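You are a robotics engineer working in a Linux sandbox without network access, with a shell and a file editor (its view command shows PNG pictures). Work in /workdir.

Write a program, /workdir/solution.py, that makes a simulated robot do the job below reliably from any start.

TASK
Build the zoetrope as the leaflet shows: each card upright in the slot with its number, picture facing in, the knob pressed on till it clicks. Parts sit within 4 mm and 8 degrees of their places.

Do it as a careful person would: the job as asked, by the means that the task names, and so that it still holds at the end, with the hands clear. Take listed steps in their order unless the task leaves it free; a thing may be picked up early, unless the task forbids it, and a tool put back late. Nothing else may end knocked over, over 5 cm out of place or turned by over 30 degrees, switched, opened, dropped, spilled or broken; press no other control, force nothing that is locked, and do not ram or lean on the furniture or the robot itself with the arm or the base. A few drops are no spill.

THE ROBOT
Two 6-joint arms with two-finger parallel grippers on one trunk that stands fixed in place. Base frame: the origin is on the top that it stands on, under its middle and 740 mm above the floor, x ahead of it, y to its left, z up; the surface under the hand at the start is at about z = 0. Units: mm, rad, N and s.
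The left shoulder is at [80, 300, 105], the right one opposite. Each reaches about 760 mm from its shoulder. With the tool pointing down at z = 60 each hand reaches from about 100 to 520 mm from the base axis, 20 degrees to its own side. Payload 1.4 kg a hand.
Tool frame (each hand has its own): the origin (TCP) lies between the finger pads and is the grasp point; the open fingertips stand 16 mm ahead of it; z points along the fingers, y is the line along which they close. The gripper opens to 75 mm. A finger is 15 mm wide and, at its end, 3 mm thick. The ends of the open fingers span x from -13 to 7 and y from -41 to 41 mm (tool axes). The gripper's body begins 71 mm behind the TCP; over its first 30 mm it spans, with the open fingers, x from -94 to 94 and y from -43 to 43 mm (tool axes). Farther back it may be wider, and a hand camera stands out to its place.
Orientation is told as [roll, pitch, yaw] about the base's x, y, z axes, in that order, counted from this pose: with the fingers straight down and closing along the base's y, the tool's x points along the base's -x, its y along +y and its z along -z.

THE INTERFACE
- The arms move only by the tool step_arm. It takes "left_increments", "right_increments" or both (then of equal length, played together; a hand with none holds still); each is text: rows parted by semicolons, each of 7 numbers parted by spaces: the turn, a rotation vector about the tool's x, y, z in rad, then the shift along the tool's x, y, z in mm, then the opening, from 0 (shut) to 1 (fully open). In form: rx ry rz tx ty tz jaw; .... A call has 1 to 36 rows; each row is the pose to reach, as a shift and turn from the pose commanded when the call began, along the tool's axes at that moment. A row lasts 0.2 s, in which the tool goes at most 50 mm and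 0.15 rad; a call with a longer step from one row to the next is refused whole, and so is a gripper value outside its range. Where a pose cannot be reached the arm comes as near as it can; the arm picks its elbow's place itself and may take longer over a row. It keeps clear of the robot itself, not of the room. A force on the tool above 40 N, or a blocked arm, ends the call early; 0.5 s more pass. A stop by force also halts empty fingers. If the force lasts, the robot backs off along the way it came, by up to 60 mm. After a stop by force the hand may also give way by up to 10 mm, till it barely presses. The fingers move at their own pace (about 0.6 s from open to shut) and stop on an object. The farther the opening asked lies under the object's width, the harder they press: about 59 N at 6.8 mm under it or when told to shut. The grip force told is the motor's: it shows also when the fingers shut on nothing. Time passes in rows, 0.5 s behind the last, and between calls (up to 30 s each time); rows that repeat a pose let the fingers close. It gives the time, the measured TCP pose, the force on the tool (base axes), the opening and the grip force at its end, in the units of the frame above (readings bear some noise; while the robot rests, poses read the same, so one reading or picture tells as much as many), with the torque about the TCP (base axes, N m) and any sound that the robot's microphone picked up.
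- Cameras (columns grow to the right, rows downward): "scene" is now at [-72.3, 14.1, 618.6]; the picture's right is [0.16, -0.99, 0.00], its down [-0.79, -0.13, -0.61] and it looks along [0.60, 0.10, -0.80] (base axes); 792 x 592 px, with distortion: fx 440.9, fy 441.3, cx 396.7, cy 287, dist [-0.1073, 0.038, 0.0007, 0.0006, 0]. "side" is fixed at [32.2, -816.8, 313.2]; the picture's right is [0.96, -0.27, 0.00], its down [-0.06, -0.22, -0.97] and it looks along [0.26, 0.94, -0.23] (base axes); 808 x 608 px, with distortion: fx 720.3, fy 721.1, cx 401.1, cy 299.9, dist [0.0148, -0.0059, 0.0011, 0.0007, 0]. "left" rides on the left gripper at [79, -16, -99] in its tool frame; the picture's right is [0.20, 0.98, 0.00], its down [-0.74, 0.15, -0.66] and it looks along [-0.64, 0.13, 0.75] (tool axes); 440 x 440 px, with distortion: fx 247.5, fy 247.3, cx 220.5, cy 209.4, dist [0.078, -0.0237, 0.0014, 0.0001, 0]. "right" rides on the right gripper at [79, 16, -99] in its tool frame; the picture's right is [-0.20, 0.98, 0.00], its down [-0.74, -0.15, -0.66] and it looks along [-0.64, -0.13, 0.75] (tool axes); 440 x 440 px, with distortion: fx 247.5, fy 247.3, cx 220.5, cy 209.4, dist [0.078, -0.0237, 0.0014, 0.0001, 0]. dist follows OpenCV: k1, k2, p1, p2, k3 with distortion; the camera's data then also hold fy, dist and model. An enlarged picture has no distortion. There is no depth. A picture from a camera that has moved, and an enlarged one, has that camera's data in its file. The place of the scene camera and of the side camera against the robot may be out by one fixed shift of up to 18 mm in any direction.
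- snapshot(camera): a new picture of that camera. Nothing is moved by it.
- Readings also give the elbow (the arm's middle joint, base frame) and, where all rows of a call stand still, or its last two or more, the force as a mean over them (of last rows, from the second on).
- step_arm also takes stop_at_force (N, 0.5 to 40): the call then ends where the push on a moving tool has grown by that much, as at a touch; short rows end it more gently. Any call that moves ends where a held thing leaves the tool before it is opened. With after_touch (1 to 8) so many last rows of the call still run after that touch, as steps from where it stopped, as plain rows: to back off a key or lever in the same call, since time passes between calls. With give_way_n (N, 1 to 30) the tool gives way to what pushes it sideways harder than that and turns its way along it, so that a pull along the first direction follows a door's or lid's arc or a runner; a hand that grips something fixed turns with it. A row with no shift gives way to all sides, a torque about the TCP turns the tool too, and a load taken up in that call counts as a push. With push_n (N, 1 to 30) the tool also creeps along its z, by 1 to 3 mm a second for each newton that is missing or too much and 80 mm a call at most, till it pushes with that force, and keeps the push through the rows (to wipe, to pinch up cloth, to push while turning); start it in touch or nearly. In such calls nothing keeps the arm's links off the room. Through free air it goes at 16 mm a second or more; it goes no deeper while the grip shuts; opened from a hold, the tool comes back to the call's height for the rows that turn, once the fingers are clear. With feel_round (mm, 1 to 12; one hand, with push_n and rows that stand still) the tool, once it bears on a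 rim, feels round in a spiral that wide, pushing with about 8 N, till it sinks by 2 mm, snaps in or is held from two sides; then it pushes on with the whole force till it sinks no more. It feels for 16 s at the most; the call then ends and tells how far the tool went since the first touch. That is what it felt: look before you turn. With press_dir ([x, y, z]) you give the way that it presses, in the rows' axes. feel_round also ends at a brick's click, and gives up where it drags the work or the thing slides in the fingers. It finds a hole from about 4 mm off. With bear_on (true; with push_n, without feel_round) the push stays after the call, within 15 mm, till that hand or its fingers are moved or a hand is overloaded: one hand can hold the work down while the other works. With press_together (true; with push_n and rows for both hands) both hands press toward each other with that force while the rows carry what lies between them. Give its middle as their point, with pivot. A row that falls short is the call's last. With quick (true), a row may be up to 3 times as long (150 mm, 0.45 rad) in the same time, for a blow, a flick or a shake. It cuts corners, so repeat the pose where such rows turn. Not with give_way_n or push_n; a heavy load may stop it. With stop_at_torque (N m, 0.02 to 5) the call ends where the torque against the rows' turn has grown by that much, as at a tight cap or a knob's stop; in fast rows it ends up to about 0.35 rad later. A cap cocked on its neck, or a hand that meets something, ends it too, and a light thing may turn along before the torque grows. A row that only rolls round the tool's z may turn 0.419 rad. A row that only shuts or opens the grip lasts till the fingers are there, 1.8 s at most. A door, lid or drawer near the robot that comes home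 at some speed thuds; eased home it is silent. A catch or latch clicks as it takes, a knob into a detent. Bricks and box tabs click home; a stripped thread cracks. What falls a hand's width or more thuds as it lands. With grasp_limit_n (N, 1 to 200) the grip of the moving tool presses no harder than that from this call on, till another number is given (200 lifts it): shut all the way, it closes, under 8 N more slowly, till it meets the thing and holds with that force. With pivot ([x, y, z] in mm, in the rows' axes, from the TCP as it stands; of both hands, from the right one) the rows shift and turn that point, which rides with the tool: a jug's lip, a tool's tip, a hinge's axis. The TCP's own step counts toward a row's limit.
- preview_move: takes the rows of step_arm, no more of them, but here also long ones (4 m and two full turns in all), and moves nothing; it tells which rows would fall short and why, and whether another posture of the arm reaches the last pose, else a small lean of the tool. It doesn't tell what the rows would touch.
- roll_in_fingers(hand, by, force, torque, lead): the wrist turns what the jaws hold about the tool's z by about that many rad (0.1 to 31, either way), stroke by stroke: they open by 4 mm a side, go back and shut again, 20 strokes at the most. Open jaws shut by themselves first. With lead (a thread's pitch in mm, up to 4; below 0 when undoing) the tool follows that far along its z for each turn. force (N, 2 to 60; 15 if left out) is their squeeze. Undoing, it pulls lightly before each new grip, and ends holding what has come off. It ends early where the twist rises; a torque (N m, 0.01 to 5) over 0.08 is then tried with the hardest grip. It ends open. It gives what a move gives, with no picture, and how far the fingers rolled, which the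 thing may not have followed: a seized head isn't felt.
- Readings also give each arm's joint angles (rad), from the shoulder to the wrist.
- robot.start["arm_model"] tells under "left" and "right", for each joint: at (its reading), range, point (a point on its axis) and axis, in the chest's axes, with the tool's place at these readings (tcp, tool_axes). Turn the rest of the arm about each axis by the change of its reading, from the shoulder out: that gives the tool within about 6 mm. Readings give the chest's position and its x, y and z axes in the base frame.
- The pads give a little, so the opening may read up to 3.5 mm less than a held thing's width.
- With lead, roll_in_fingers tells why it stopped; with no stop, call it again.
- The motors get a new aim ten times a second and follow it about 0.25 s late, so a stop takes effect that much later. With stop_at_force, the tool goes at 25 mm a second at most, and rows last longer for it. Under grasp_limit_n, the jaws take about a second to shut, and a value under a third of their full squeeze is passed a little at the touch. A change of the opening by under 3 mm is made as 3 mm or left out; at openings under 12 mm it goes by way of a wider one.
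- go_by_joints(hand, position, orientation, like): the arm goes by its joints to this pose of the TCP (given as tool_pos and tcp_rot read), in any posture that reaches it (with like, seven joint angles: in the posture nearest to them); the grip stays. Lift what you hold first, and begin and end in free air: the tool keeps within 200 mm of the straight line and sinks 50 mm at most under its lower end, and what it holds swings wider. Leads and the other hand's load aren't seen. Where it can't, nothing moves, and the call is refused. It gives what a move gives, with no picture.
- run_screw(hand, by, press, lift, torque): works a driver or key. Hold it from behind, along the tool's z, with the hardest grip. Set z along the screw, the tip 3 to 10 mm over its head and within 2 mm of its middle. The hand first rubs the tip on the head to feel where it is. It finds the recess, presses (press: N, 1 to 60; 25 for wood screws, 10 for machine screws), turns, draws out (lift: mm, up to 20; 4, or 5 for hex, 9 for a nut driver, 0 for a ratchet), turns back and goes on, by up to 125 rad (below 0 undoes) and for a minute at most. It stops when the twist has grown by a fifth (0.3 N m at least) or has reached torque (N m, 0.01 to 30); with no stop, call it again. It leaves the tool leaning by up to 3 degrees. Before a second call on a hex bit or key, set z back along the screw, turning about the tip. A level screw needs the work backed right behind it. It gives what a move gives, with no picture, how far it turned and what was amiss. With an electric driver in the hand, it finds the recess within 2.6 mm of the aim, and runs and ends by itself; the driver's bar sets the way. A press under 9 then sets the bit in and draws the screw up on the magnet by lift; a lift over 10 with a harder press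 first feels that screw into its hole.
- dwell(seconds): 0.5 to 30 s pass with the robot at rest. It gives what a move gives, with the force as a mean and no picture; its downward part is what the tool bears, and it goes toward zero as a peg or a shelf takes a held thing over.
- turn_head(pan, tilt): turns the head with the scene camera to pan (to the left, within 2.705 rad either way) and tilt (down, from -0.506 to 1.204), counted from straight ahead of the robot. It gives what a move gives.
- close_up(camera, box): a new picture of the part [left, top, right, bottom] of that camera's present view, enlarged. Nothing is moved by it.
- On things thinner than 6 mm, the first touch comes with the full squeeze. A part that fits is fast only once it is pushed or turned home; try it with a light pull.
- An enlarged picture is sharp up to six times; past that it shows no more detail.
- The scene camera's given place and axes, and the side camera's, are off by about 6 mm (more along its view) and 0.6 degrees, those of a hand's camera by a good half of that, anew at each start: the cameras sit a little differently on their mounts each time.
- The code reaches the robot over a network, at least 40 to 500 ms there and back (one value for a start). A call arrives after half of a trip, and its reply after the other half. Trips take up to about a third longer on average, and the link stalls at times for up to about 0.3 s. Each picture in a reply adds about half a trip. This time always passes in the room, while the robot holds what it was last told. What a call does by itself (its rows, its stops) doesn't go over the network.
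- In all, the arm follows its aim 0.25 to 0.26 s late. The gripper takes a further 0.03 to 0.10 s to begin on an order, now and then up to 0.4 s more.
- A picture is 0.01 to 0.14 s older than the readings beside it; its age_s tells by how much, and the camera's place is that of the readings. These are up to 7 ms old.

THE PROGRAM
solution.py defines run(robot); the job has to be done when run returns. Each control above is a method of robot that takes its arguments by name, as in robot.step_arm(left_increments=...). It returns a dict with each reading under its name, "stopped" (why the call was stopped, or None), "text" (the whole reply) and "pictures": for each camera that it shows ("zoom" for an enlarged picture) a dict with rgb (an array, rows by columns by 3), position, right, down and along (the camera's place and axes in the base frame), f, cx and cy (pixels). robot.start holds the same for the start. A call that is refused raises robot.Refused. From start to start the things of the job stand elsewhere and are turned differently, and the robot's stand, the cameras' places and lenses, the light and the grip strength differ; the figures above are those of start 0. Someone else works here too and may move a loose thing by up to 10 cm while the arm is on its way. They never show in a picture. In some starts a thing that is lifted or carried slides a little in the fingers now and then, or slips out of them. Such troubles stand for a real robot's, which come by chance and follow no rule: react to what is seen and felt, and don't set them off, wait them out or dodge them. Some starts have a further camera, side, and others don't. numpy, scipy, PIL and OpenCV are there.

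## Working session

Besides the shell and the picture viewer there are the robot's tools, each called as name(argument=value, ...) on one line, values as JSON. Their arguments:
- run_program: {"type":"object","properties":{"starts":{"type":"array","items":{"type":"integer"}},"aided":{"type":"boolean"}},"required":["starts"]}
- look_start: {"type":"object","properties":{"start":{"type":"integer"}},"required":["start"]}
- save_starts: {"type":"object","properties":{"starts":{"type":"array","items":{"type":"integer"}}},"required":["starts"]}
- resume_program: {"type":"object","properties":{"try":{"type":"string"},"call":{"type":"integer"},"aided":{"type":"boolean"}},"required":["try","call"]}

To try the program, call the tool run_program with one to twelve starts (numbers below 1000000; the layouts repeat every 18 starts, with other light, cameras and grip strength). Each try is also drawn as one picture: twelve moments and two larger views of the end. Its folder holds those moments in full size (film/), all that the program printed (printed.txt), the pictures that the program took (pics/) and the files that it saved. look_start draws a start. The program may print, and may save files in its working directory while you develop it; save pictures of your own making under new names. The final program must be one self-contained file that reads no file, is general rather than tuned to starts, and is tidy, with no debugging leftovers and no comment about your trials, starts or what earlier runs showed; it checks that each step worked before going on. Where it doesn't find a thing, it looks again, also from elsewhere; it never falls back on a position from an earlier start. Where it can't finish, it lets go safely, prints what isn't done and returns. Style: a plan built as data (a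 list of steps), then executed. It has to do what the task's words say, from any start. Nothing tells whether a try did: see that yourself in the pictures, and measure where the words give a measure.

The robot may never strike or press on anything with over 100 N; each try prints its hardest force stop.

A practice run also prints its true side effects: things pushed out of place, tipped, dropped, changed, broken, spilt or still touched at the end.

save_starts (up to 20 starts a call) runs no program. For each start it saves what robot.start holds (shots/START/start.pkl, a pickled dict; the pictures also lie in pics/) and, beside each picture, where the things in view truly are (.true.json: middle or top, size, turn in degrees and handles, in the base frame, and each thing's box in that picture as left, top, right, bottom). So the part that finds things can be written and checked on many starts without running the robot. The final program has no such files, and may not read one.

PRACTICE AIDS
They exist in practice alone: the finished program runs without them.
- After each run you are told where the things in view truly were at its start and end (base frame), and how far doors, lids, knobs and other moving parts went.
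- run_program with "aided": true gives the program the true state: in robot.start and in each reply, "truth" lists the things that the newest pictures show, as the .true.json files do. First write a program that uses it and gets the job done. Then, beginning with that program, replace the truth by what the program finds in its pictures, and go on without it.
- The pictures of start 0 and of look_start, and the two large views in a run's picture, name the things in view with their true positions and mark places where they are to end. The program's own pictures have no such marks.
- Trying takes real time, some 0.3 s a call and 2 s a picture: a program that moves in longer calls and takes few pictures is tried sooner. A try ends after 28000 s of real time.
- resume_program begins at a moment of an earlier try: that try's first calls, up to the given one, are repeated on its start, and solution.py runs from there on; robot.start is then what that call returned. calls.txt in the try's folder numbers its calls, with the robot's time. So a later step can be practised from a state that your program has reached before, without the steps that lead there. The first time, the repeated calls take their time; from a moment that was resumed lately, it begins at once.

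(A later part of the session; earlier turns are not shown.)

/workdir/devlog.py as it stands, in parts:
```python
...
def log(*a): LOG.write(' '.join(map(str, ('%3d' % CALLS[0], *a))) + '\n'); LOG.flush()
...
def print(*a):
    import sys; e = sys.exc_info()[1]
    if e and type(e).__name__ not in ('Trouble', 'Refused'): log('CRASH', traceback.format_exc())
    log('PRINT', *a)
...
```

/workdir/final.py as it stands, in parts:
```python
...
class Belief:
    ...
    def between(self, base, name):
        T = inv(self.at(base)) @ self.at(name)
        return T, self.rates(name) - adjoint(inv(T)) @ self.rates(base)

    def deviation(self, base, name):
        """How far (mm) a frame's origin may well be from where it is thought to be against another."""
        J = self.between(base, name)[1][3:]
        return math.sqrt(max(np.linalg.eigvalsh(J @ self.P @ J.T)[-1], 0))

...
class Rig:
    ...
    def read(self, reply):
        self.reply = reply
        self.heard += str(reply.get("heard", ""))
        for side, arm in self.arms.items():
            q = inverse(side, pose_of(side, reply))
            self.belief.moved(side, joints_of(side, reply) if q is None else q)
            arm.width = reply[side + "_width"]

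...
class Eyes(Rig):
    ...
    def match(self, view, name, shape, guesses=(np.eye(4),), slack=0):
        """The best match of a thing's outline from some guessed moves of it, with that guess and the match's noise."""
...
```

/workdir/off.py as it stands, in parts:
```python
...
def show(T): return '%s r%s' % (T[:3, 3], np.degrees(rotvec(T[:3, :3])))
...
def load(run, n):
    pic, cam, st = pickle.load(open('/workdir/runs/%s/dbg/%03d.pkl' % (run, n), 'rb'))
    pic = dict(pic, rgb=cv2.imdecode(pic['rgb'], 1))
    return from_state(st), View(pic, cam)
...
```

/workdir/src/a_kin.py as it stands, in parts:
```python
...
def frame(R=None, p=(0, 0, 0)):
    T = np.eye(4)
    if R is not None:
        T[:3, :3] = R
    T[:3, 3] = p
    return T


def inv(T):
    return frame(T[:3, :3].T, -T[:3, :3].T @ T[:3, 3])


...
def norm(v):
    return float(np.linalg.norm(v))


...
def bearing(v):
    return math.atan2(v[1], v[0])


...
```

```bash
cd /workdir && sed -n 1,70p src/c_fit.py; sed -n '/^def likely_shifts/,/^def /p' src/b_view.py; cat devlog.py
```

```text
def twisted(step):
    return frame(rot(step[:3]), step[3:])


def adjoint(T):
    """Carries a small motion (turn, shift) from a frame's own axes to its parent's."""
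    R, A = T[:3, :3], np.zeros((6, 6))
    A[:3, :3] = A[3:, 3:] = R
    A[3:, :3] = np.cross(T[:3, 3], R.T).T
    return A


def pixel_rates(view, M, P):
    """How the pixels of a part's points move with a small motion of the part in its own frame."""
    Y = apply(M, P)
    g = np.zeros((len(P), 2, 3))
    g[:, 0, 0], g[:, 1, 1] = view.f[0] / Y[:, 2], view.f[1] / Y[:, 2]
    g[:, :, 2] = -view.f * Y[:, :2] / Y[:, 2:] ** 2
    g = g @ M[:3, :3]
    return np.concatenate([np.cross(P[:, None], g), g], -1)


@dataclass
class Match:
    """What one picture tells of a part's pose M in the camera's frame, as a correction to the expected pose."""
    M: np.ndarray
    step: np.ndarray
    information: np.ndarray
    pull: np.ndarray
    score: float            # the share of the outline that lies on edges
    closure: float          # the same, with each side of the outline counting alike and a missing one dearly
    count: int
    surprise: float

    @property
    def merit(self):
        return self.score - 0.003 * self.surprise


def settle_outline(view, M, cov, outline, step, doubt):
    """Draws an outline onto the picture's edges from a first guess."""
    prior = np.linalg.inv(cov + 1e-10 * np.eye(6))
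    doubts = [max(1.0, doubt * 0.62 ** k) for k in range(int(math.log(max(doubt, 1)) / 0.478) + 4)]
    for k, doubt in enumerate(doubts):
        now = M @ twisted(step)
        if k in (0, len(doubts) - 3):
            edges = outline(now)
        Y, uv, n = image_edges(view, now, *edges[:3])
        seen = view.shows(uv) & (Y[:, 2] > 30)
        if seen.sum() < 8:
            return None
        offset, clear = find_edges(view, uv[seen], n[seen], edges[3][seen], doubt)
        J = np.einsum("ni,nij->nj", n[seen], pixel_rates(view, now, edges[0][seen]))
        J = np.hstack([J[:, :3] @ rot(-step[:3] / 2), J[:, 3:] @ rot(-step[:3])])
        noise = np.hypot(0.4, 0.12 * view.f[0] / Y[seen, 2])
        wanted = offset + J @ step
        for _ in range(4):
            miss = wanted - J @ step
            weight = clear / (1 + (miss / (0.8 * doubt + noise)) ** 2) ** 2
            weight = weight / noise ** 2 * min(1, 40 / seen.sum()) / doubt
            information, pull = J.T @ (J * weight[:, None]), J.T @ (weight * wanted)
            step = np.linalg.solve(information + prior, pull)
    hit = clear * (np.abs(wanted - J @ step) < 0.5 + 1.5 * noise)
    sides = np.maximum(n[seen] @ circle(1, 0, 8)[:, :2].T, 0) ** 8
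    closure = np.exp(np.average(np.log(hit @ sides / (sides.sum(0) + 1e-9) + 0.1), weights=np.minimum(sides.sum(0), 3))) - 0.1
    return Match(M @ twisted(step), step, information, pull, hit.mean(), closure, len(hit), step @ prior @ step)


def likely_shifts(view, uv, n, cues, spread, slack, count):
    """Picture shifts, within the 2 x 2 covariance `spread`, that lay an outline on edges to about `slack` pixels."""
    every = max(1, len(uv) // 160)
    uv, n, cues = uv[::every], n[::every], cues[::every]
    reach = np.minimum(3.5 * np.sqrt(np.diag(spread)), view.size * 0.7)
    cell = max(1.0, slack, reach.max() / 45)
    small = cv2.resize(view.blurred(0.8), None, fx=1 / cell, fy=1 / cell, interpolation=cv2.INTER_AREA)
    small = cv2.GaussianBlur(small, (0, 0), 0.7)
    gx, gy = cv2.Sobel(small, -1, 1, 0) / -4, cv2.Sobel(small, -1, 0, 1) / -4
    rx, ry = np.ceil(reach / cell).astype(int) + 1
    total = np.zeros((2 * ry + 1, 2 * rx + 1), np.float32)
    at = np.round((uv + 0.5) / cell - 0.5).astype(int)
    for cue in set(cues.tolist()):
        mix = np.array(CUES.get(cue, (0.3, 0.3, 0.4)), np.float32)
        g = np.stack([gx @ mix, gy @ mix], -1)
        g /= np.sqrt(dots(g, g) + (5 + 3 * view.grain) ** 2)[..., None]
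        g = np.pad(g, ((2 * ry, 2 * ry), (2 * rx, 2 * rx), (0, 0)))
        for (x, y), normal in zip(at[cues == cue] + (rx, ry), n[cues == cue].astype(np.float32)):
            patch = g[max(y, 0):y + 2 * ry + 1, max(x, 0):x + 2 * rx + 1]
            if min(x, y) >= 0 and patch.shape[:2] == total.shape:
                agree = patch @ normal
                total += (np.abs(agree) if cue == ANY else agree.clip(0)) ** 3
    shifts = np.stack(np.meshgrid(np.arange(-rx, rx + 1), np.arange(-ry, ry + 1)), -1) * cell
    total *= np.exp(-0.02 * dots(shifts @ np.linalg.inv(spread + np.eye(2)), shifts))
    peaks = (total == cv2.dilate(total, np.ones((5, 5)))) & (total >= 0.7 * total.max())
    return shifts[peaks][np.argsort(-total[peaks])[:count]], cell


import os, pickle, time, traceback
np.set_printoptions(precision=1, suppress=True, linewidth=220)
LOG = open('log.txt', 'a'); CALLS = [0]; T0 = time.time(); os.makedirs('dbg', exist_ok=True); TRUTH = []
def log(*a): LOG.write(' '.join(map(str, ('%3d' % CALLS[0], *a))) + '\n'); LOG.flush()
_print = print
def print(*a):
    import sys; e = sys.exc_info()[1]
    if e and type(e).__name__ not in ('Trouble', 'Refused'): log('CRASH', traceback.format_exc())
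    log('PRINT', *a)
def show(T): return '%s r%s' % (T[:3, 3], np.degrees(rotvec(T[:3, :3])))
class Counted:
    def __init__(s, r): s.__dict__['r'] = r
    def __getattr__(s, k):
        v = getattr(s.r, k)
        if k in ('start', 'Refused'): return v
        def f(**kw):
            CALLS[0] += 1
            if os.path.exists('/workdir/STOP') or os.path.exists('STOP'): raise SystemError('stopped by hand')
            try: out = v(**kw)
            except s.r.Refused as e:
                log('REFUSED', k, e); raise
            if out.get('truth'): TRUTH[:] = out['truth']
            if out.get('stopped'): log('STOPPED', out['stopped'])
            known = ('left_', 'right_', 'left joints', 'right joints', 'chest', 'head pan', 'time_s', 'truth')
            extra = [l for l in out.get('text', '').split('\n') if l.strip() and not l.startswith(known)]
            if extra and k not in ('snapshot', 'close_up'): log('TEXT', ' | '.join(extra)[:400], [key for key in out if not key.startswith(known)])
            return out
        return f
def wrapm(cls, name):
    old = getattr(cls, name)
    def deco(f): setattr(cls, name, lambda s, *a, **k: f(old, s, *a, **k))
    return deco
@wrapm(Rig, 'drive')
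def _(old, s, side, path, *a, **k):
    q0 = s.belief.joints[side]; t = time.time(); t0 = s.reply['time_s']; P = lambda q: forward(side, q)[:3, 3]
    old(s, side, path, *a, **k)
    log(' drive', side, 'by', P(path[-1]) - P(q0), 'short', P(path[-1]) - P(s.belief.joints[side]), 'dq', (path[-1] - s.belief.joints[side]) * 1000, 'F', s.reply[side + '_ft_force'], 'w', s.arms[side].width, '%.1fs' % (time.time() - t))
DROPS = {}
@wrapm(Rig, 'travel')
def _(old, s, side, T, *a, **k):
    arm = s.arms[side]
    if arm.held not in DROPS: return old(s, side, T, *a, **k)
    share = DROPS.pop(arm.held); send = s.send
    def dropping(hand, poses, **o):
        if hand != side: return send(hand, poses, **o)
        k0 = max(1, min(30, int(share * (len(poses) - 4)))); log('DROPPING', arm.held, k0, len(poses)); count = [0]
        def row(T):
            count[0] += 1; arm.jaw = arm.width + 8 if k0 < count[0] <= k0 + 2 else 0; return Arm.row(arm, T)
        arm.row = row
        try: send(side, poses[:k0 + 3] + [poses[:k0 + 3][-1]] * 3, **o)
        finally: del arm.row; arm.jaw = 0
        raise Trouble('dropped on purpose')
    s.send = dropping
    try: old(s, side, T, *a, **k)
    finally: del s.send
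@wrapm(Finder, 'look_closer')
def _(old, s, name):
    ok = old(s, name); report('CLOSER %s' % ok, s, name); return ok
def report(tag, s, name):
    T = s.at(name); c = apply(T, PARTS[name].shape.middle)
    tr = min(TRUTH, key=lambda t: math.dist(t['centre'], c), default=None)
    log(tag, name, c, 'tilt %.0f yaw %.0f' % (math.degrees(tilt(T)), math.degrees(bearing(T[:3, 0]))), *((tr['name'], c - tr['centre'], tr['tilt'], tr['yaw']) if tr and math.dist(tr['centre'], c) < 25 else ()))
@wrapm(Rig, 'grip')
def _(old, s, side, jaw, **k):
    old(s, side, jaw, **k); log(' grip', side, jaw, '->', s.arms[side].width, s.reply[side + '_grasp_force'])
@wrapm(Eyes, 'picture')
def _(old, s, *a, **k):
    v = old(s, *a, **k); v.n = CALLS[0]; v.dbg = v.rgb[..., ::-1].copy(); cv2.imwrite('dbg/%03d.jpg' % v.n, v.dbg)
    pickle.dump((dict(rgb=cv2.imencode('.jpg', v.rgb, [1, 97, cv2.IMWRITE_JPEG_SAMPLING_FACTOR, cv2.IMWRITE_JPEG_SAMPLING_FACTOR_444])[1], f=v.f[0], fy=v.f[1], cx=v.c[0], cy=v.c[1]), v.camera, state_of(s)), open('dbg/%03d.pkl' % v.n, 'wb'))
    return v
def state_of(s):
    b = s.belief
    return dict(belief=dict(parent=dict(b.parent), place=dict(b.place), rows=dict(b.rows), joints=dict(b.joints), offsets={k: v.copy() for k, v in b.offsets.items()}, P=b.P.copy()),
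                arms={k: {n: v for n, v in vars(a).items() if n != 'camera'} for k, a in s.arms.items()}, shapes=list(b.shape), calls=CALLS[0],
                rest={k: v for k, v in vars(s).items() if k not in ('robot', 'belief', 'arms', 'at', 'reply', 'variation')})
def shape_named(n):
    return PARTS[n].shape if n in PARTS else dict(board=BOARD, holder=HOLDER, peg=PEG, leaflet=LEAFLET).get(n.split()[0])
def restore(s, st):
    vars(s.belief).update(st['belief']); vars(s).update(st.get('rest', {}))
    for k, a in st['arms'].items(): vars(s.arms[k]).update(a)
    s.belief.shape = {n: shape_named(n) for n in st['shapes'] if shape_named(n)}
@wrapm(Eyes, 'match')
def _(old, s, view, name, shape, *a, **k):
    t = time.time(); out = old(s, view, name, shape, *a, **k); m = out[0]; tag = '  see' + ('+' if a or k else '')
    if m is None: log(tag, view.camera, name, 'nothing')
    else:
        R = s.at(name)[:3, :3]
        log(tag, view.camera, name, 'score %.2f/%.2f n %d sur %.1f' % (m.score, m.closure, m.count, m.surprise), 'step', R @ m.step[3:], np.degrees(R @ m.step[:3]), '%.2fs' % (time.time() - t))
        if hasattr(view, 'dbg'):
            e = shape.outline(inv(m.M)[:3, 3]); uv = image_edges(view, m.M, *e[:3])[1][s.visibility(view.camera, name, shape)(m.M, e[0])]
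            for p in uv[view.shows(uv)]: cv2.circle(view.dbg, tuple(np.round(p * 8).astype(int)), 6, (0, 255, 0) if m.score > .36 else (255, 0, 0), -1, cv2.LINE_AA, 3)
            cv2.imwrite('dbg/%03d.jpg' % view.n, view.dbg)
    return out
@wrapm(Builder, 'misfit')
def _(old, s, name, goal):
    T = inv(goal) @ s.at(name)
    log(' rel', name, show(T if name in CARDS else T @ spun(-bearing(T[:3, 0]))), '%.2f' % s.belief.deviation('disc' if name in CARDS else 'stand', name)); return old(s, name, goal)
@wrapm(Handler, 'pick')
def _(old, s, name, g):
    if g: log('PICK', name, g.side, 'edges' * bool(g.by_edges), 'cost %.1f lean %.0f' % (g.cost, math.degrees(math.pi - tilt(g.tool))), 'at', s.at(name)[:3, 3], 'q', s.belief.joints_for(g.side, s.at(name) @ (other_way_up(name) if g.turned_over else np.eye(4)) @ g.tool), 'to', g.goal[:3, 3], s.belief.joints_for(g.side, g.goal @ g.tool))
    old(s, name, g); log(' in hand', show(g.tool @ s.belief.place[name]))
@wrapm(Handler, 'drag')
def _(old, s, g):
    log('DRAG', g.name, g.side, 'cost %.1f' % g.cost, 'at', apply(g.tool, FINGERTIP.mean(0)), 'by', (g.goal - s.at(g.name))[:3, 3], 'tool z', (s.at(g.name) @ g.tool)[:3, 2]); old(s, g)
@wrapm(Builder, 'skew')
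def _(old, s, name):
    v = old(s, name); log(' skew' if v < 0.8 else 'SKEW', name, '%.2f' % v, show(inv(SLOTS[name]) @ s.belief.place[name])); return v
@wrapm(Planner, 'meeting')
def _(old, s, name, cases):
    t = time.process_time(); g = old(s, name, cases); log('MEET', name, g and (g.side, round(g.cost, 1), show(g.goal)), '%.0fs' % (time.process_time() - t)); return g
@wrapm(Builder, 'turn_disc')
def _(old, s, a): log('TURN', round(math.degrees(a))); old(s, a)
@wrapm(Finder, 'settle')
def _(old, s, find):
    old(s, find); name = find.name; report('REFOUND %s %.2f' % (find.view.camera, find.score) if name in s.last_seen else 'FOUND', s, name)
TOP = False; NOTIP = [0]; PULL = []
@wrapm(Builder, 'tip_back')
def _(old, s, name): log('TIP', name, 'bearing %.0f' % math.degrees(bearing(s.slot(name)[:3, 0]))); old(s, name)
@wrapm(Handler, 'put_down')
def _(old, s, side, goal): log('PUTDOWN', side, s.arms[side].held, goal[:3, 3]); old(s, side, goal)
@wrapm(Builder, 'bear_down')
def _(old, s, side, name):
    log('BEAR', side, s.arms[side].held, 'tilt %.0f' % math.degrees(math.pi - tilt(s.at(side))))
    if not (TOP and s.arms[side].held): old(s, side, name)
def save(rig, tag): pickle.dump(state_of(rig), open(f'state_{tag}.pkl', 'wb')); log('SAVED', tag, 'real %.0f sim %.0f cpu %.0f' % (time.time() - T0, rig.reply['time_s'], time.process_time()))
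RESUME, FIRST, LAST, SKIP = None, 0, 99, ()
_carry_out, _run = carry_out, run
def carry_out(b, step):
    if step not in PLAN: return _carry_out(b, step)
    k = PLAN.index(step)
    if k == 0 and RESUME:
        st = pickle.load(open(RESUME, 'rb')); restore(b, st); b.read(b.robot.start); CALLS[0] = st.get('calls', 0)
    if not FIRST <= k <= LAST or k in SKIP: return True
    ok = _carry_out(b, step); save(b, k); return ok
def run(robot):
    log('CWD', os.getcwd()); TRUTH.extend(robot.start.get('truth') or [])
    try: _run(Counted(robot)); log('END')
    except Exception: log('CRASH', traceback.format_exc())
```

```bash
cd /workdir && cat src/g_find.py
```

```text
# ---------------------------------------------------------------- finding things

CELL = 2.5
TABLE = np.stack(np.meshgrid(np.arange(-20, 700, CELL), np.arange(-800, 800, CELL), 0.0, indexing="ij"), -1)[:, :, 0]


def likeness(tones, colour):
    low, high = np.transpose(colour)
    return np.clip(np.minimum(tones - low, high - tones) / 0.1 + 0.5, 0, 1).prod(-1)


def nearness(X, point):
    return 1 / (1 + dots(X - point, X - point) / 250 ** 2)


def mark_of(name):
    """The middle of a part's coloured patch."""
    return EZ * 14 if name in ("stand", *CARDS) else PARTS[name].shape.middle


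def other_way_up(name):
    return frame(rot(EX * math.pi), EZ * PARTS[name].height)


def attitudes(name, fallen):
    """Groups of ways in which a part may lie, each with its doubt (rad). Of two that fit alike, the earlier one counts."""
    around = [rot(EZ * k * math.pi / 6) for k in range(12)]
    if name in CARDS:
        upright = around if fallen else [around[0], around[1], around[-1]], (0.01, 0.03, 0.2)
        flat = [rot(EY * s * math.pi / 2) for s in (-1, 1)]
        leaning = [rot(axis * angle) @ R for axis in (EX, EY) for angle in (-1.05, -0.5, 0.5, 1.05, math.pi / 2) for R in flat]
        down = [([turn @ R for turn in around[:6] for R in group], doubt) for group, doubt in ((flat, (0.2, 0.1, 0.1)), (leaning, 0.2))]
        return [upright] + down * fallen
    if PARTS[name].patch > 50:
        return [([np.eye(3)], (0.003, 0.003, 0.02))] + [([np.eye(3)], (0.12, 0.12, 0.02))] * (name != "stand")
    aslant = [turn @ rot(EY * 0.5) for turn in around[::2]]
    lying = [turn @ rot(EY * (math.pi / 2 if PARTS[name].reversible else 1.25)) for turn in around]
    return [([rot(EX * math.pi)], 0.015)] * (not PARTS[name].reversible) + [([np.eye(3)], 0.015), (aslant + lying, (0.22, 0.22, 0.01))]


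def read_card(view, M):
    """The name of the card whose outline is at M, by its number (None if that isn't plain), and its pose with top and front put right."""
    readings = [(0.7, None, M)]
    for pose in (M @ flip @ spun(turn) for flip in (frame(), other_way_up(CARDS[0])) for turn in (0, math.pi)):
        s = 1 if inv(pose)[0, 3] > 0 else -1
        y, z = np.meshgrid(np.arange(-14.5, 14.6, 0.33), np.arange(-9.3 - s, 9.4 + s, 0.33))
        X = np.stack([0 * y + 1.5 * s, s * y, z + card_number(1, s)[1]], -1)
        face = sample(view.blurred(0.8), view.pixels(apply(pose, X))).mean(-1)
        inks = (inked(card_number(n, s)[0], np.stack([y, z], -1)[4:-4, 4:-4]) for n in NUMBERS)
        fits = [float(cv2.matchTemplate(s * face, ink, cv2.TM_CCOEFF_NORMED).max()) for ink in inks]
        if max(fits) > sorted(fits)[-2] + 0.04:
            readings.append((max(fits), CARDS[np.argmax(fits)], pose))
    return max(readings, key=lambda reading: reading[0])[1:]


@dataclass
class Find:
    score: float = 0.0
    name: str = None
    pose: np.ndarray = None
    view: View = None
    unread: bool = False        # a card's outline whose number can't be made out


class Finder(Eyes):
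    """Finds things by their colour in a wide view, and then by their outline in an enlarged one."""

    def __init__(self, robot):
        super().__init__(robot)
        self.last_seen, self.variation = {}, cycle((0, 0.13, -0.13))

    def viewpoints(self, sides, point, turns, dips, distances):
        """Hands and poses in which their cameras look at a point through the gap between the fingers."""
        poses = []
        for side, turn, dip, far in product(sides, turns, dips, distances):
            R = tool_axes(bearing(point - FOOT[side]) + turn, math.pi / 2 - dip - 0.8)
            sight = unit((-math.sin(0.8), 0.115 * SIDES[side], math.cos(0.8)))
            poses.append((side, frame(R, point - R @ (far * sight + self.belief.place[side + " camera"][:3, 3]))))
        return poses

    def face(self, pan, dip=0.95):
        if math.dist((pan, dip), self.reply["head pan, tilt"]) > 0.2:
            self.read(self.robot.turn_head(pan=pan, tilt=dip))
            self.belief.place["head"] = camera_frame(self.robot.snapshot(camera="scene")["pictures"]["scene"])
            self.belief.loosen("scene camera", doubt_of(0.012, 3))

    def chart(self, camera):
        """A wide view, its colours against the table's, and the mask of what nothing known covers."""
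        view = self.take_bearings(camera)
        masks = np.ones((2, *view.rgb.shape[:2]), np.uint8)
        flat = [PEG] + [PARTS[name].shape for name in ("disc", "ring") if self.last_seen.keys() - {"disc", "ring"}]
        for T, shape, _ in self.screens(camera):
            for Y in (apply(T, solid.corners) for solid in shape.solids):
                if Y[:, 2].max() > 20 and shape not in flat:
                    cv2.fillConvexPoly(masks[int(shape is HOLDER)], cv2.convexHull(view.pixels(Y[Y[:, 2] > 20]).astype(np.int32)), 0)
        free, off_holders = (cv2.erode(mask * (view.rgb.max(-1) > 0), np.ones((3, 3))) for mask in masks)
        logs = np.log(view.blurred(0.8) + 4) @ np.array([[0, 1, 0], [1, -1, 1], [0, 0, -1]], np.float32)
        X = TABLE[8:-60:4, 140:-140:4]
        uv = view.pixels(apply(inv(self.at(camera + " camera")), X))
        tones = sample(logs, uv) - BOARD_TONE * (self.floor(X) > self.floor(TABLE[0, 0]))[..., None]
        bare = view.shows(uv) & (sample(free, uv) > 0)
        tones = logs - np.median(tones[bare] if bare.any() else logs.reshape(-1, 3), 0).astype(np.float32)
        return view, tones, free * (off_holders | (likeness(tones, BLUISH) > 0.9))

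    def vantages(self):
        """Poses in which a hand's camera overlooks the table, each with how well it sees the table's points."""
        cloud, X = self.obstacles(), TABLE[::8, ::8]
        for side, heading, roll in product(SIDES, np.linspace(-1.2, 1.2, 7) + next(self.variation), (0, -1.7, 1.7)):
            K, _, size = self.lenses[side]
            for reach, lean in ((200, 0.2), (330, 0.5), (400, 0.3)):
                T = frame(tool_axes(heading, lean) @ rot(EZ * roll), FOOT[side] + rot(EZ * heading) @ (reach, 0, 80))
                q = self.belief.joints_for(side, T)
                if joint_margin(q) > 0.05 and self.room(side, q, cloud, FULL_OPENING) > 30:
                    Y = apply(inv(T @ self.belief.place[side + " camera"]), X)
                    uv = (Y @ K.T)[..., :2] / np.maximum(Y[..., 2:], 1e-3) / size
                    yield side, T, ((uv > 0.1) & (uv < (0.9, 0.4))).all(-1) / (1 + (dots(Y, Y) / 450 ** 2) ** 2)

    def charts(self, near):
        """Charts from ever other places: a hand that is near, the head, the head with the arms aside, the hands, the head turned."""
        for side in self.empty_hands():
            if math.dist(self.at(side)[:3, 3], near) < 200 and self.last_seen:
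                yield self.chart(side)
        yield self.chart("scene")
        for side in SIDES:
            self.park(side)
        self.face(bearing(near))
        view, _, free = chart = self.chart("scene")
        yield chart
        X, vantages = TABLE[::8, ::8], list(self.vantages())
        uv = view.pixels(apply(inv(self.at("scene camera")), X))
        wanted = nearness(X, near) ** 2 * (1 - 0.85 * view.shows(uv) * sample(free, uv))
        for _ in range(7 if vantages else 0):
            side, T, seen = max(vantages, key=lambda vantage: (vantage[2] * wanted).sum())
            wanted *= 1 - 0.95 * seen
            with suppress(Trouble):
                self.travel(side, T, FULL_OPENING)
                yield self.chart(side)
        for side in SIDES:
            self.park(side)
            self.face(0.7 * SIDES[side])
            yield self.chart("scene")

    def expected(self, name):
        """Where to begin looking for a thing."""
        if "board" not in self.belief.shape:
            return EX * 350
        return self.last_seen.get(name, apply(self.at("board"), (0, -250, 0) if name in CARDS else (-100, 150, 0)))

    def spots(self, chart, name, count):
        """The place where a thing was last seen, and those where a chart shows patches of its colour and size, best first."""
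        (view, tones, free), part = chart, PARTS[name]
        like = likeness(tones, part.colour)
        if name == "washer":
            like *= np.clip(cv2.morphologyEx(tones[..., 0] - tones[..., 2], cv2.MORPH_TOPHAT, np.ones((19, 19))) / 0.2, 0, 1)
        if name in CARDS and name in self.last_seen:
            like = np.maximum(like, likeness(tones, BLACKISH))
        eye = self.at(view.camera + " camera")
        X = TABLE + EZ * (self.floor(TABLE[0, 0]) + 18)
        uv = view.pixels(apply(inv(eye), X))
        like = sample((like * free).astype(np.float32), uv) * view.shows(uv)
        inner, outer = (2 * round(width / CELL / 2) + 1 for width in (part.patch, part.patch + 50))
        within = cv2.blur(like, (inner, inner))
        about = (cv2.blur(like, (outer, outer)) * outer ** 2 - within * inner ** 2) / (outer ** 2 - inner ** 2)
        worth = cv2.GaussianBlur(within - 1.3 * about, (0, 0), inner / 6)
        worth *= 0.5 + 0.5 * nearness(X, self.expected(name))
        last = np.append(self.expected(name)[:2], X[0, 0, 2])[None]
        places = list(last[view.shows(view.pixels(apply(inv(eye), last))) & (name in self.last_seen)])
        while len(places) < count and worth.max() > 0.04:
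            row, column = np.unravel_index(worth.argmax(), worth.shape)
            places.append(X[row, column])
            cv2.circle(worth, (int(column), int(row)), inner // 2 + 8, 0, -1)
        return places

    def ground(self, point, margin=0.0):
        """The height of what a fallen part would lie on."""
        if self.belief.parent.get("disc") == "stand" and math.dist(point[:2], self.at("disc")[:2, 3]) < 74 + margin:
            return self.at("disc")[2, 3] + DISC_TOP
        return self.floor(point, margin)

    def lay(self, name, R, spot, eye):
        """The pose of a part that lies in a given attitude on the line of sight through a spot."""
        X = (PARTS[name].shape.cloud - mark_of(name)) @ R.T
        low = X[:, 2].min()
        for level in (self.ground(spot, 1000), self.floor(spot, 1000), self.floor(spot, -1000)):
            spot = eye + (spot - eye) * (level - low - eye[2]) / (spot - eye)[2]
            if self.ground(spot + X[X[:, 2] < low + 1].mean(0)) >= level:
                break
        return frame(R, spot - R @ mark_of(name))

    def examine(self, camera, spot, *names):
        """Tries to find a thing (or one of some cards) at a spot in an enlarged view."""
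        name, belief, eye = names[0], self.belief, self.at(camera + " camera")
        part, fallen, shape = PARTS[name], name in self.last_seen, ANY_CARD if name in CARDS else PARTS[name].shape
        view = self.picture(camera, apply(self.lay(name, np.eye(3), spot, eye[:3, 3]), shape.cloud), 35 + 25 * fallen)
        best, visible = Find(view=view), self.visibility(camera, name, shape)
        for group, turn in attitudes(name, fallen):
            if best.score > 0.8 and len(group) > 1:
                break
            poses = [self.lay(name, R, spot, eye[:3, 3]) for R in group]
            belief.put("trial", camera + " camera", inv(eye) @ poses[0])
            doubt = doubt_of(turn, (4 + part.patch / 12 + 6 * (name in CARDS and fallen),) * 2 + (3 if len(group) < 4 else 6,))
            found, label, fit = self.match(view, "trial", shape, [inv(poses[0]) @ T for T in poses], doubt)[0], name, 1.0
            for _ in range(2 if shape.pattern else 0):
                if found:
                    angle, fit = pattern_turn(view, found.M, shape.pattern, visible)
                    belief.put("trial", camera + " camera", found.M @ spun(angle))
                    found = self.match(view, "trial", shape, slack=doubt_of(turn, 2))[0]
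            if found and name in CARDS:
                label, found.M = read_card(view, found.M)
            score = min(found.merit, found.closure) if found and fit > 0.5 and found.count > 40 else 0.0
            if label in names and score > best.score + 0.05:
                best = Find(score, label, eye @ found.M, view)
            elif label is None and fallen and score > max(0.75, 3 * best.score) and found.count > 85:
                best = Find(score / 3, name, eye @ found.M, view, unread=True)
        return best

    def settle(self, find):
        """Enters a thing that was found into the belief."""
        name, T, view = find.name, find.pose, find.view
        shape, R, eye = PARTS[name].shape, T[:3, :3], self.at(view.camera + " camera")[:3, 3]
        askew = np.cross(R @ np.round(R[2] ** 5), EZ)
        level = np.abs(R[2]).max() > math.cos(0.06)
        laid = self.lay(name, rot(askew) @ R if level else R, apply(T, mark_of(name)), eye)
        middle = apply(laid, shape.middle)
        propped = name in self.last_seen and view.camera != "scene" and T[2, 3] > laid[2, 3] + 4
        sure = level and name != "washer" and not propped and self.ground(middle, 12) == self.floor(middle, -12)
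        lean, A = 0.01 + 0.02 * (name in CARDS) if level else 2 / shape.radius, adjoint(frame(laid[:3, :3].T))
        doubt = A @ doubt_of((lean, lean, 0.05), (5, 5, 0.3 if sure else 5)) @ A.T
        self.belief.put(name, "board", inv(self.at("board")) @ (T if propped else laid), doubt, shape)
        self.sight(view, name)
        if middle[2] > self.ground(middle) > self.floor(middle):
            self.belief.attach(name, "disc")

    def search(self, name, charts):
        for chart in charts:
            best = Find()
            for spot in self.spots(chart, name, 5):
                best = max(best, self.examine(chart[0].camera, spot, name), key=lambda find: find.score)
                if best.score > (0.45 if name in ("disc", *CARDS) else 0.72):
                    return best
            if best.unread:
                self.settle(best)
                with suppress(Trouble):
                    best = self.examine_closely(name)
                self.belief.shape.pop(name, None)
            if best.score > 0.55:
                return best
        raise Trouble(f"the {name} is nowhere to be seen")

    def go_to_see(self, name):
        """Takes an empty hand to where its camera has a good view of a part. Gives that hand."""
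        shape, pose, things = PARTS[name].shape, self.at(name), self.things((name, "board"))
        point, cloud = apply(pose, shape.middle), self.obstacles(["board"])

        def cost(side, T):
            eye = apply(T, self.belief.place[side + " camera"][:3, 3])
            hidden = [solid.hides(apply(inv(F) @ pose, shape.cloud), apply(inv(F), eye), 1.0) for F, body in things for solid in body.solids]
            facing = abs(unit(eye - point) @ pose[:3, 0]) if name in CARDS else 0.0
            return self.strain(side, T, FULL_OPENING, cloud) + 8 * np.any(hidden, 0).mean() - 6 * min(facing, 0.6) + math.dist(eye, point) / 100

        poses = self.viewpoints(self.empty_hands(), point, np.linspace(-1.8, 1.8, 7), (0.5, 0.7, 1.0, 1.3), (250, 310, 380))
        return self.travel_to_best(poses, cost)

    def examine_closely(self, name):
        """Looks afresh, and from close by, at the place where a part is thought to be."""
        side = self.go_to_see(name)
        del self.belief.shape[name]
        self.take_bearings(side)
        return self.examine(side, apply(self.at(name), PARTS[name].shape.middle), name)

    def look_closer(self, name):
        """Makes sure of how a fallen part lies. False if it isn't there after all."""
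        find, self.belief.shape[name] = self.examine_closely(name), PARTS[name].shape
        if self.sight(find.view, name, max(0.6, find.score - 0.08)):
            return True
        if find.score > 0.5:
            self.settle(find)
            self.look("scene", name)
        return find.score > 0.5

    def find(self, name, *first):
        """Looks for a loose part afresh, in the charts given and then from elsewhere."""
        charts, sure = chain(first, self.charts(self.expected(name))), False
        while not sure:
            self.belief.shape.pop(name, None)
            find = self.search(name, charts)
            self.settle(find)
            plain = name not in self.last_seen or bool(PARTS[name].shape.pattern)
            sure = plain or find.score > 0.75
            if not (plain or sure and tilt(self.at(name)) < 0.2):
                with suppress(Trouble):
                    sure |= self.look_closer(name)
        self.last_seen.pop(name, None)
        self.face(bearing(self.at("stand")[:3, 3]))

    def find_board(self):
        find, belief = self.search("stand", self.charts(self.expected("stand"))), self.belief
        T, view = find.pose, find.view
        belief.put("board", None, frame(None, (*T[:2, 3], BOARD_THICK)), doubt_of((0.002, 0.002, 0.06), (15, 15, 2)), BOARD)
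        belief.put("stand", "board", frame(), doubt_of(0.002, (3, 3, 0.2)), PARTS["stand"].shape)
        self.sight(view, "stand")
        self.face(bearing(T[:3, 3]))
        if "board" not in self.look("scene", "stand", "board"):
            raise Trouble("the board's edges don't show")
        self.find_leaflet()
        for k, place in enumerate(PEG_PLACES):
            belief.put(f"peg {k}", "board", frame(None, place), shape=PEG)

    def find_leaflet(self):
        """Finds the leaflet behind the board by its print, so that the arms keep clear of it."""
        view = self.picture("scene")
        y, z = np.meshgrid(np.arange(-450, 451, 2.0), np.arange(20, 220, 2.0))
        uv = view.pixels(apply(self.belief.between("scene camera", "board")[0], np.stack([175 + 0.56 * z, y, z - 10], -1)))
        texture = (np.abs(np.diff(sample(view.blurred(0.8), uv)[..., 1], axis=0)) * view.shows(uv)[1:]).mean(0)
        middle = y[0, np.convolve(texture, np.ones(200), "same").argmax()]
        self.belief.put("leaflet", "board", frame(None, EY * middle), shape=LEAFLET)

    def find_cards(self):
        """Finds the twelve cards and reads their numbers."""
        missing = list(CARDS)
        for name in CARDS:
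            self.belief.shape.pop(name, None)
            self.belief.shape.pop("holder of " + name, None)
        for chart in self.charts(self.expected(CARDS[0])):
            for spot in self.spots(chart, missing[0], len(missing) + 4):
                find = self.examine(chart[0].camera, spot, *missing)
                if find.score > 0.5:
                    self.settle(find)
                    self.belief.put("holder of " + find.name, "board", self.belief.place[find.name], shape=HOLDER)
                    missing.remove(find.name)
                if not missing:
                    return
        raise Trouble(f"{', '.join(missing)} nowhere to be seen")
```

```bash
cd /workdir && cat > t1.py <<'E'
exec(open('/workdir/off.py').read())
s, view = load('035_start7457', 123)
b = s.belief
M, J = b.between('right camera', 'card 1')
C = J @ b.P @ J.T
print('cov card frame', np.degrees(np.sqrt(np.diag(C)[:3])), np.sqrt(np.diag(C)[3:]), 'dev', b.deviation('right camera', 'card 1'))
print('eye in card', inv(M)[:3,3])
shape = b.shape['card 1']
for g in ([0,0,0],[0,-15,0],[0,-30,0],[0,-20,10],[8,-20,0],[-8,-20,0],[0,-40,0],[0,0,20],[0,0,-20]):
    f = s.match(view, 'card 1', shape, [frame(None, g)])[0]
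    if f: print(g, '%.2f %.2f %d %.1f' % (f.score, f.closure, f.count, f.surprise), show(inv(M) @ f.M))
    else: print(g, None)
E
python3 t1.py; grep -n "REFOUND scene" runs/035_start7457/log.txt | awk '$5>0.8' | head -30
```

```text
cov card frame [1.8 1.5 1. ] [8.3 8.5 4.3] dev 9.054122159721832
eye in card [ -14.5 -117.2  147. ]
[0, 0, 0] 0.45 0.50 158 14.0 [ 7.1 20.2 12. ] r[ 2.6 -2.5 -0.9]
[0, -15, 0] 0.82 0.59 149 10.9 [12.7 -9.9 -5.9] r[-0.9 -1.9  0.5]
[0, -30, 0] 0.81 0.82 153 18.0 [ 11.6 -14.5  -2.1] r[-0.4 -1.9 -0.1]
[0, -20, 10] 0.79 0.56 153 16.7 [ 11.5 -15.   -1.5] r[-0.8 -1.9 -0.1]
[8, -20, 0] 0.82 0.83 152 12.0 [ 11.7 -13.9  -3.5] r[-1.7 -1.6  0.1]
[-8, -20, 0] 0.82 0.83 153 16.7 [ 11.8 -14.   -3.3] r[-1.5 -1.7  0. ]
[0, -40, 0] 0.65 0.50 157 17.0 [ 11.  -16.8   2.5] r[ 1.9 -2.5 -0.4]
[0, 0, 20] 0.46 0.37 178 7.9 [ 4.9 -4.6 23. ] r[-0.8 -3.3 -1. ]
[0, 0, -20] 0.66 0.29 148 7.5 [ 15.5  -2.3 -16. ] r[-1.3 -1.9 -1.5]
296:142 REFOUND scene 0.88 card 1 [ 344.1 -324.    41.1] tilt 0 yaw -0
398:186 REFOUND scene 0.90 card 1 [ 342.9 -321.7   41.7] tilt 0 yaw -1
1103:492 REFOUND scene 0.92 card 6 [ 433.8 -321.2   41.9] tilt 0 yaw -1
1145:505 REFOUND scene 0.92 card 6 [ 433.6 -320.6   41.6] tilt 0 yaw -1
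1186:518 REFOUND scene 0.92 card 6 [ 433.8 -320.4   41.5] tilt 0 yaw -0
1529:644 REFOUND scene 0.26 card 7 [294.8 -73.4  40.1] tilt 39 yaw 0
3227:1332 REFOUND scene 0.29 card 10 [ 344.8 -244.5   20. ] tilt 81 yaw 135
3417:1403 REFOUND scene 0.31 card 10 [169.6  -7.9  23.9] tilt 87 yaw 153
3700:1501 REFOUND scene 0.30 card 10 [169.3  -7.2  23.8] tilt 87 yaw 153
3949:1589 REFOUND scene 0.30 card 10 [168.7  -7.3  23.6] tilt 87 yaw 153
4177:1671 REFOUND scene 0.30 card 10 [168.   -8.4  23.2] tilt 87 yaw 153
4291:1714 REFOUND scene 0.28 card 11 [401.9  59.7  91.2] tilt 171 yaw -174
4561:1803 REFOUND scene 0.27 card 11 [ 340.5 -109.6   17.4] tilt 89 yaw -180
4754:1868 REFOUND scene 0.30 card 11 [166.2  -9.2  22.1] tilt 87 yaw 152
5028:1964 REFOUND scene 0.29 card 11 [166.2  -8.5  21.9] tilt 87 yaw 153
5133:2009 REFOUND scene 0.25 card 12 [343.7 -81.9  17. ] tilt 89 yaw -179
5381:2099 REFOUND scene 0.29 card 12 [ 319.8 -111.4   36.9] tilt 34 yaw 6
5837:2267 REFOUND scene 0.29 card 12 [165.1  -7.7  21.2] tilt 87 yaw 152
6084:2357 REFOUND scene 0.29 card 12 [164.6  -7.4  20.8] tilt 86 yaw 152
6317:2460 REFOUND scene 0.26 card 1 [272.2  40.8  37.6] tilt 37 yaw 6
7201:2763 REFOUND scene 0.26 card 1 [269.3  50.3  37.6] tilt 36 yaw 3
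8579:3234 REFOUND scene 0.29 card 1 [161.1  -5.2  19.6] tilt 87 yaw 152
```

```bash
cd /workdir && ls -d runs/*/log.txt | wc -l && cat > t2.py <<'E'
import re, glob, numpy as np
rows=[]
for f in sorted(glob.glob('runs/03[345]*/log.txt')):
    if '7457' in f: continue
    for l in open(f):
        m = re.match(r'\s*(\d+)\s+see (\w+) (.+?) score ([\d.]+)/([\d.-]+) n (\d+) sur ([\d.]+) step \[([^\]]*)\]', l)
        if m:
            st = np.linalg.norm([float(x) for x in m.group(8).split()])
            rows.append((f.split('/')[1], int(m.group(1)), m.group(2), m.group(3), float(m.group(4)), float(m.group(5)), int(m.group(6)), float(m.group(7)), st))
print(len(rows))
big=[r for r in rows if r[8]>7 and r[4]>0.27]
print(len(big))
for r in sorted(big,key=lambda r:r[4])[:70]: print(*r[:8], '%.0f'%r[8])
E
python3 t2.py
```

```text
65
25400
453
034_start83 111 left stand 0.31 0.24 92 3.6 9
035_start4111 606 right washer 0.36 0.4 80 9.2 11
035_start9671 81 right disc 0.38 0.39 519 6.3 7
033_start63 586 scene sleeve 0.39 0.3 95 9.9 9
034_start82 639 scene sleeve 0.39 0.33 109 6.5 7
033_start74 624 right washer 0.45 0.53 64 6.0 8
033_start75 80 right disc 0.45 0.46 693 4.1 9
033_start77 131 right disc 0.45 0.44 385 5.2 8
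034_start85 403 right stand 0.45 0.38 47 3.7 9
035_start8520 553 scene sleeve 0.45 0.51 91 2.3 8
033_start73 559 right sleeve 0.47 0.41 25 20.1 8
035_start21893 137 right disc 0.47 0.46 394 5.8 8
035_start6302 590 scene sleeve 0.47 0.51 103 4.6 11
035_start6302 596 scene sleeve 0.47 0.54 108 2.9 9
034_start83 73 left disc 0.48 0.46 737 4.3 16
034_start87 605 scene sleeve 0.48 0.53 107 3.1 8
035_start2017 872 scene card 2 0.5 0.5 91 8.4 7
035_start9671 157 right disc 0.5 0.47 394 6.0 8
033_start63 67 left disc 0.51 0.48 709 1.6 8
033_start77 604 right disc 0.51 0.49 212 2.4 10
034_start83 132 left sleeve 0.51 0.48 133 18.3 8
034_start83 744 right washer 0.51 0.48 27 7.8 7
035_start1003 497 scene sleeve 0.51 0.5 96 4.5 9
034_start81 636 right sleeve 0.52 0.44 37 8.9 10
034_start83 184 right disc 0.52 0.49 376 3.3 8
034_start84 547 scene sleeve 0.52 0.57 94 4.3 9
034_start85 300 scene stand 0.52 0.47 140 3.6 10
034_start88 569 scene sleeve 0.52 0.53 115 2.6 8
033_start77 180 right card 1 0.53 0.28 178 4.9 8
034_start85 288 scene stand 0.54 0.54 147 2.1 10
034_start85 979 left disc 0.54 0.53 173 4.4 8
034_start88 572 scene sleeve 0.54 0.55 115 2.1 7
035_start10745 151 left disc 0.54 0.55 751 1.3 9
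035_start2017 812 scene sleeve 0.54 0.59 111 2.6 8
035_start2017 815 scene sleeve 0.54 0.54 79 2.6 9
033_start63 599 right sleeve 0.55 0.55 28 12.1 12
033_start72 69 left disc 0.55 0.52 743 3.7 11
034_start81 675 right sleeve 0.55 0.54 29 19.5 7
034_start85 420 right stand 0.55 0.43 75 6.9 8
034_start89 588 left washer 0.55 0.5 57 4.0 9
035_start32964 738 left sleeve 0.55 0.37 47 11.6 9
035_start5238 68 left disc 0.55 0.51 708 3.0 8
035_start9671 67 left disc 0.55 0.54 747 2.8 9
034_start78 593 scene sleeve 0.56 0.58 96 3.5 8
034_start81 690 right sleeve 0.56 0.56 27 21.3 8
034_start89 73 left disc 0.56 0.53 674 0.9 8
035_start6302 595 right sleeve 0.56 0.56 33 10.9 11
034_start85 295 right stand 0.57 0.44 72 7.3 9
034_start86 593 scene sleeve 0.57 0.58 90 2.9 9
034_start88 66 left disc 0.57 0.53 628 5.8 10
035_start2017 809 scene sleeve 0.57 0.62 115 2.2 7
034_start79 69 left disc 0.58 0.55 587 2.3 8
034_start87 77 left disc 0.58 0.55 721 2.8 9
034_start87 608 scene sleeve 0.58 0.58 75 3.6 9
035_start32964 504 left board 0.58 0.59 58 5.1 9
034_start81 134 right card 1 0.59 0.54 130 6.4 20
034_start81 142 left disc 0.59 0.58 759 1.4 8
034_start85 254 right stand 0.59 0.4 67 4.1 9
035_start21893 568 scene sleeve 0.59 0.62 94 3.0 8
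034_start82 37 left board 0.6 0.45 106 23.3 72
035_start4111 72 left disc 0.6 0.56 622 2.7 8
033_start72 268 right disc 0.61 0.59 269 5.1 7
033_start75 66 left disc 0.61 0.57 669 6.3 15
034_start81 622 scene sleeve 0.61 0.56 67 3.6 9
034_start85 316 right stand 0.61 0.51 58 3.0 8
034_start87 51 right stand 0.61 0.72 404 1.3 22
035_start6302 616 right sleeve 0.61 0.61 34 14.6 13
035_start2017 852 right sleeve 0.62 0.62 28 19.4 8
035_start6302 600 right sleeve 0.62 0.62 35 20.9 16
033_start74 602 scene sleeve 0.63 0.62 65 7.6 8
```

View /workdir/runs/035_start7457/film.png

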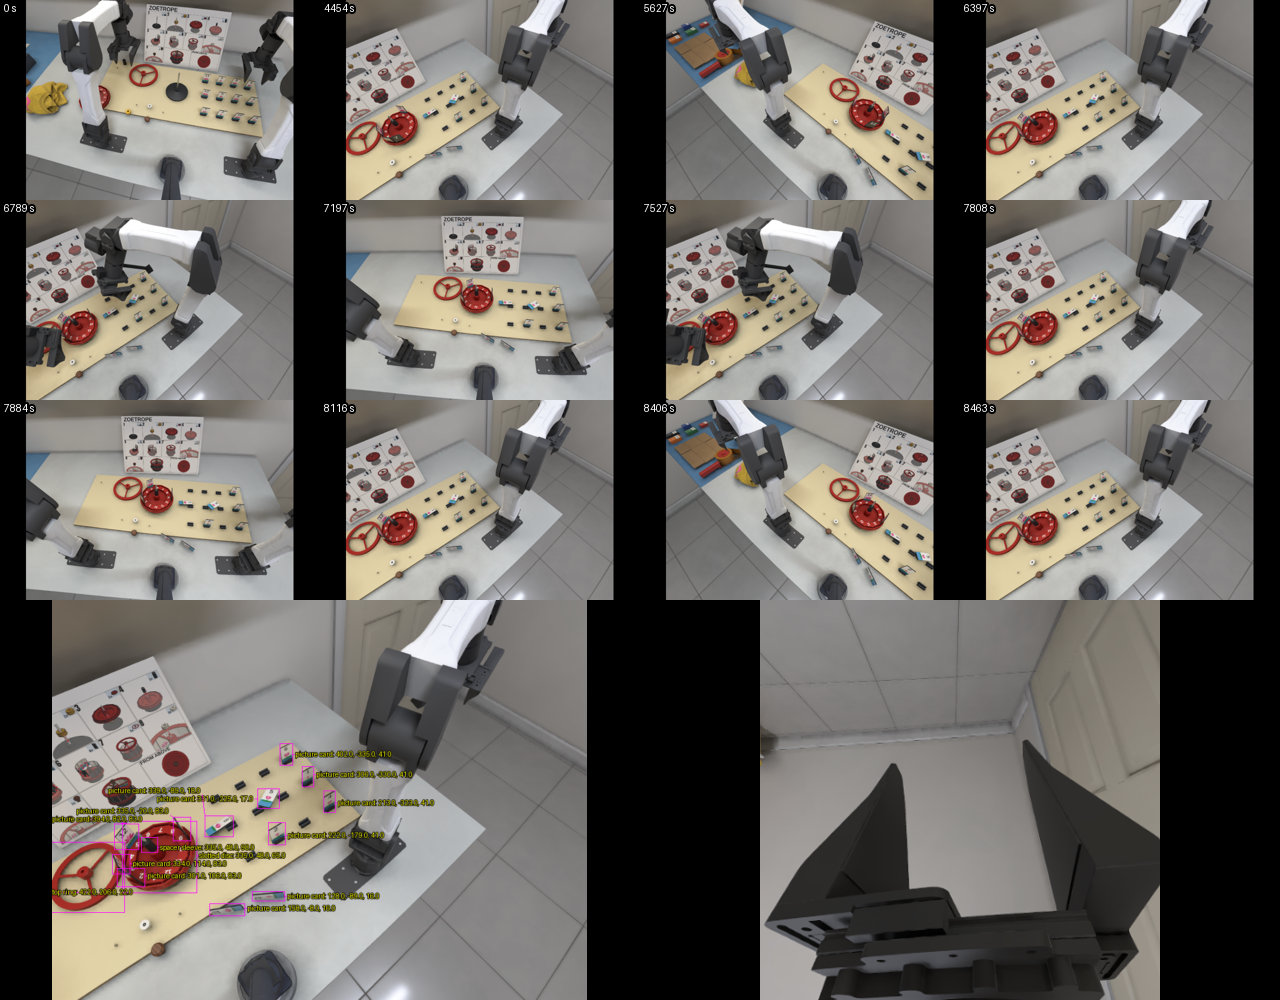

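```bash
cd /workdir && cat > t3.py <<'E'
import re, numpy as np
for l in open('runs/035_start7457/log.txt'):
    m = re.match(r'\s*(\d+)\s+drive (\w+) by (\[[^\]]*\]) short (\[[^\]]*\]).* F \[([^\]]*)\]', l)
    if m:
        F = np.array([float(x) for x in m.group(5).split(',')])
        if np.linalg.norm(F) > 14: print(m.group(1), m.group(2), re.sub(' +',' ',m.group(3)), F)
E
python3 t3.py | head -30; cat > t4.py <<'E'
exec(open('/workdir/off.py').read())
import json
imgs=[]
for f in sorted(glob.glob('runs/035_start7457/dbg/*.pkl'), key=lambda f:int(os.path.basename(f)[:-4])):
    n=int(os.path.basename(f)[:-4])
    if n>1400: break
    pic, cam, st = pickle.load(open(f,'rb'))
    if cam=='scene' and pic['f']<520:
        H=st['belief']['place']['head']; print(n, '%.2f'%bearing(H[:3,2]), end='; ')
E
python3 t4.py
```

```text
362 right [-22.9 -28.1 -11.3] [ 2.2  1.4 15.7]
597 right [-112. -39.9 -5. ] [ 9.7  0.8 13.7]
989 right [ 0.8 -2.5 -8.1] [-0.2  0.  16.7]
1083 right [ 1.2 -0.4 -7.4] [-5.1 -4.  13. ]
1128 right [ 1.6 0.4 -7.9] [-2.8 -2.3 13.8]
1157 right [ 0.4 -0.6 -7.3] [-0.2 -1.  16.4]
1169 right [ 1.4 -1.2 -7.9] [ 1.5 -1.5 16.3]
1730 right [ -81.7 -166.1 -124.9] [-1.7  6.4 16.2]
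9 0.19; 12 0.19; 13 0.19; 26 0.19; 28 0.19; 30 0.19; 141 0.19; 175 0.19; 185 -0.76; 491 0.08; 504 0.08; 517 0.08; 563 0.08; 574 -0.39; 639 0.70; 652 -0.70; 661 -0.70; 669 -0.39; 731 0.70; 740 -0.70; 749 -0.70; 757 -0.39; 831 0.70; 840 -0.70; 849 -0.70; 857 -0.40; 925 0.70; 934 -0.70; 1202 -0.70; 1210 -0.70; 1327 0.09; 1340 -0.81; 1398 0.70; 
```

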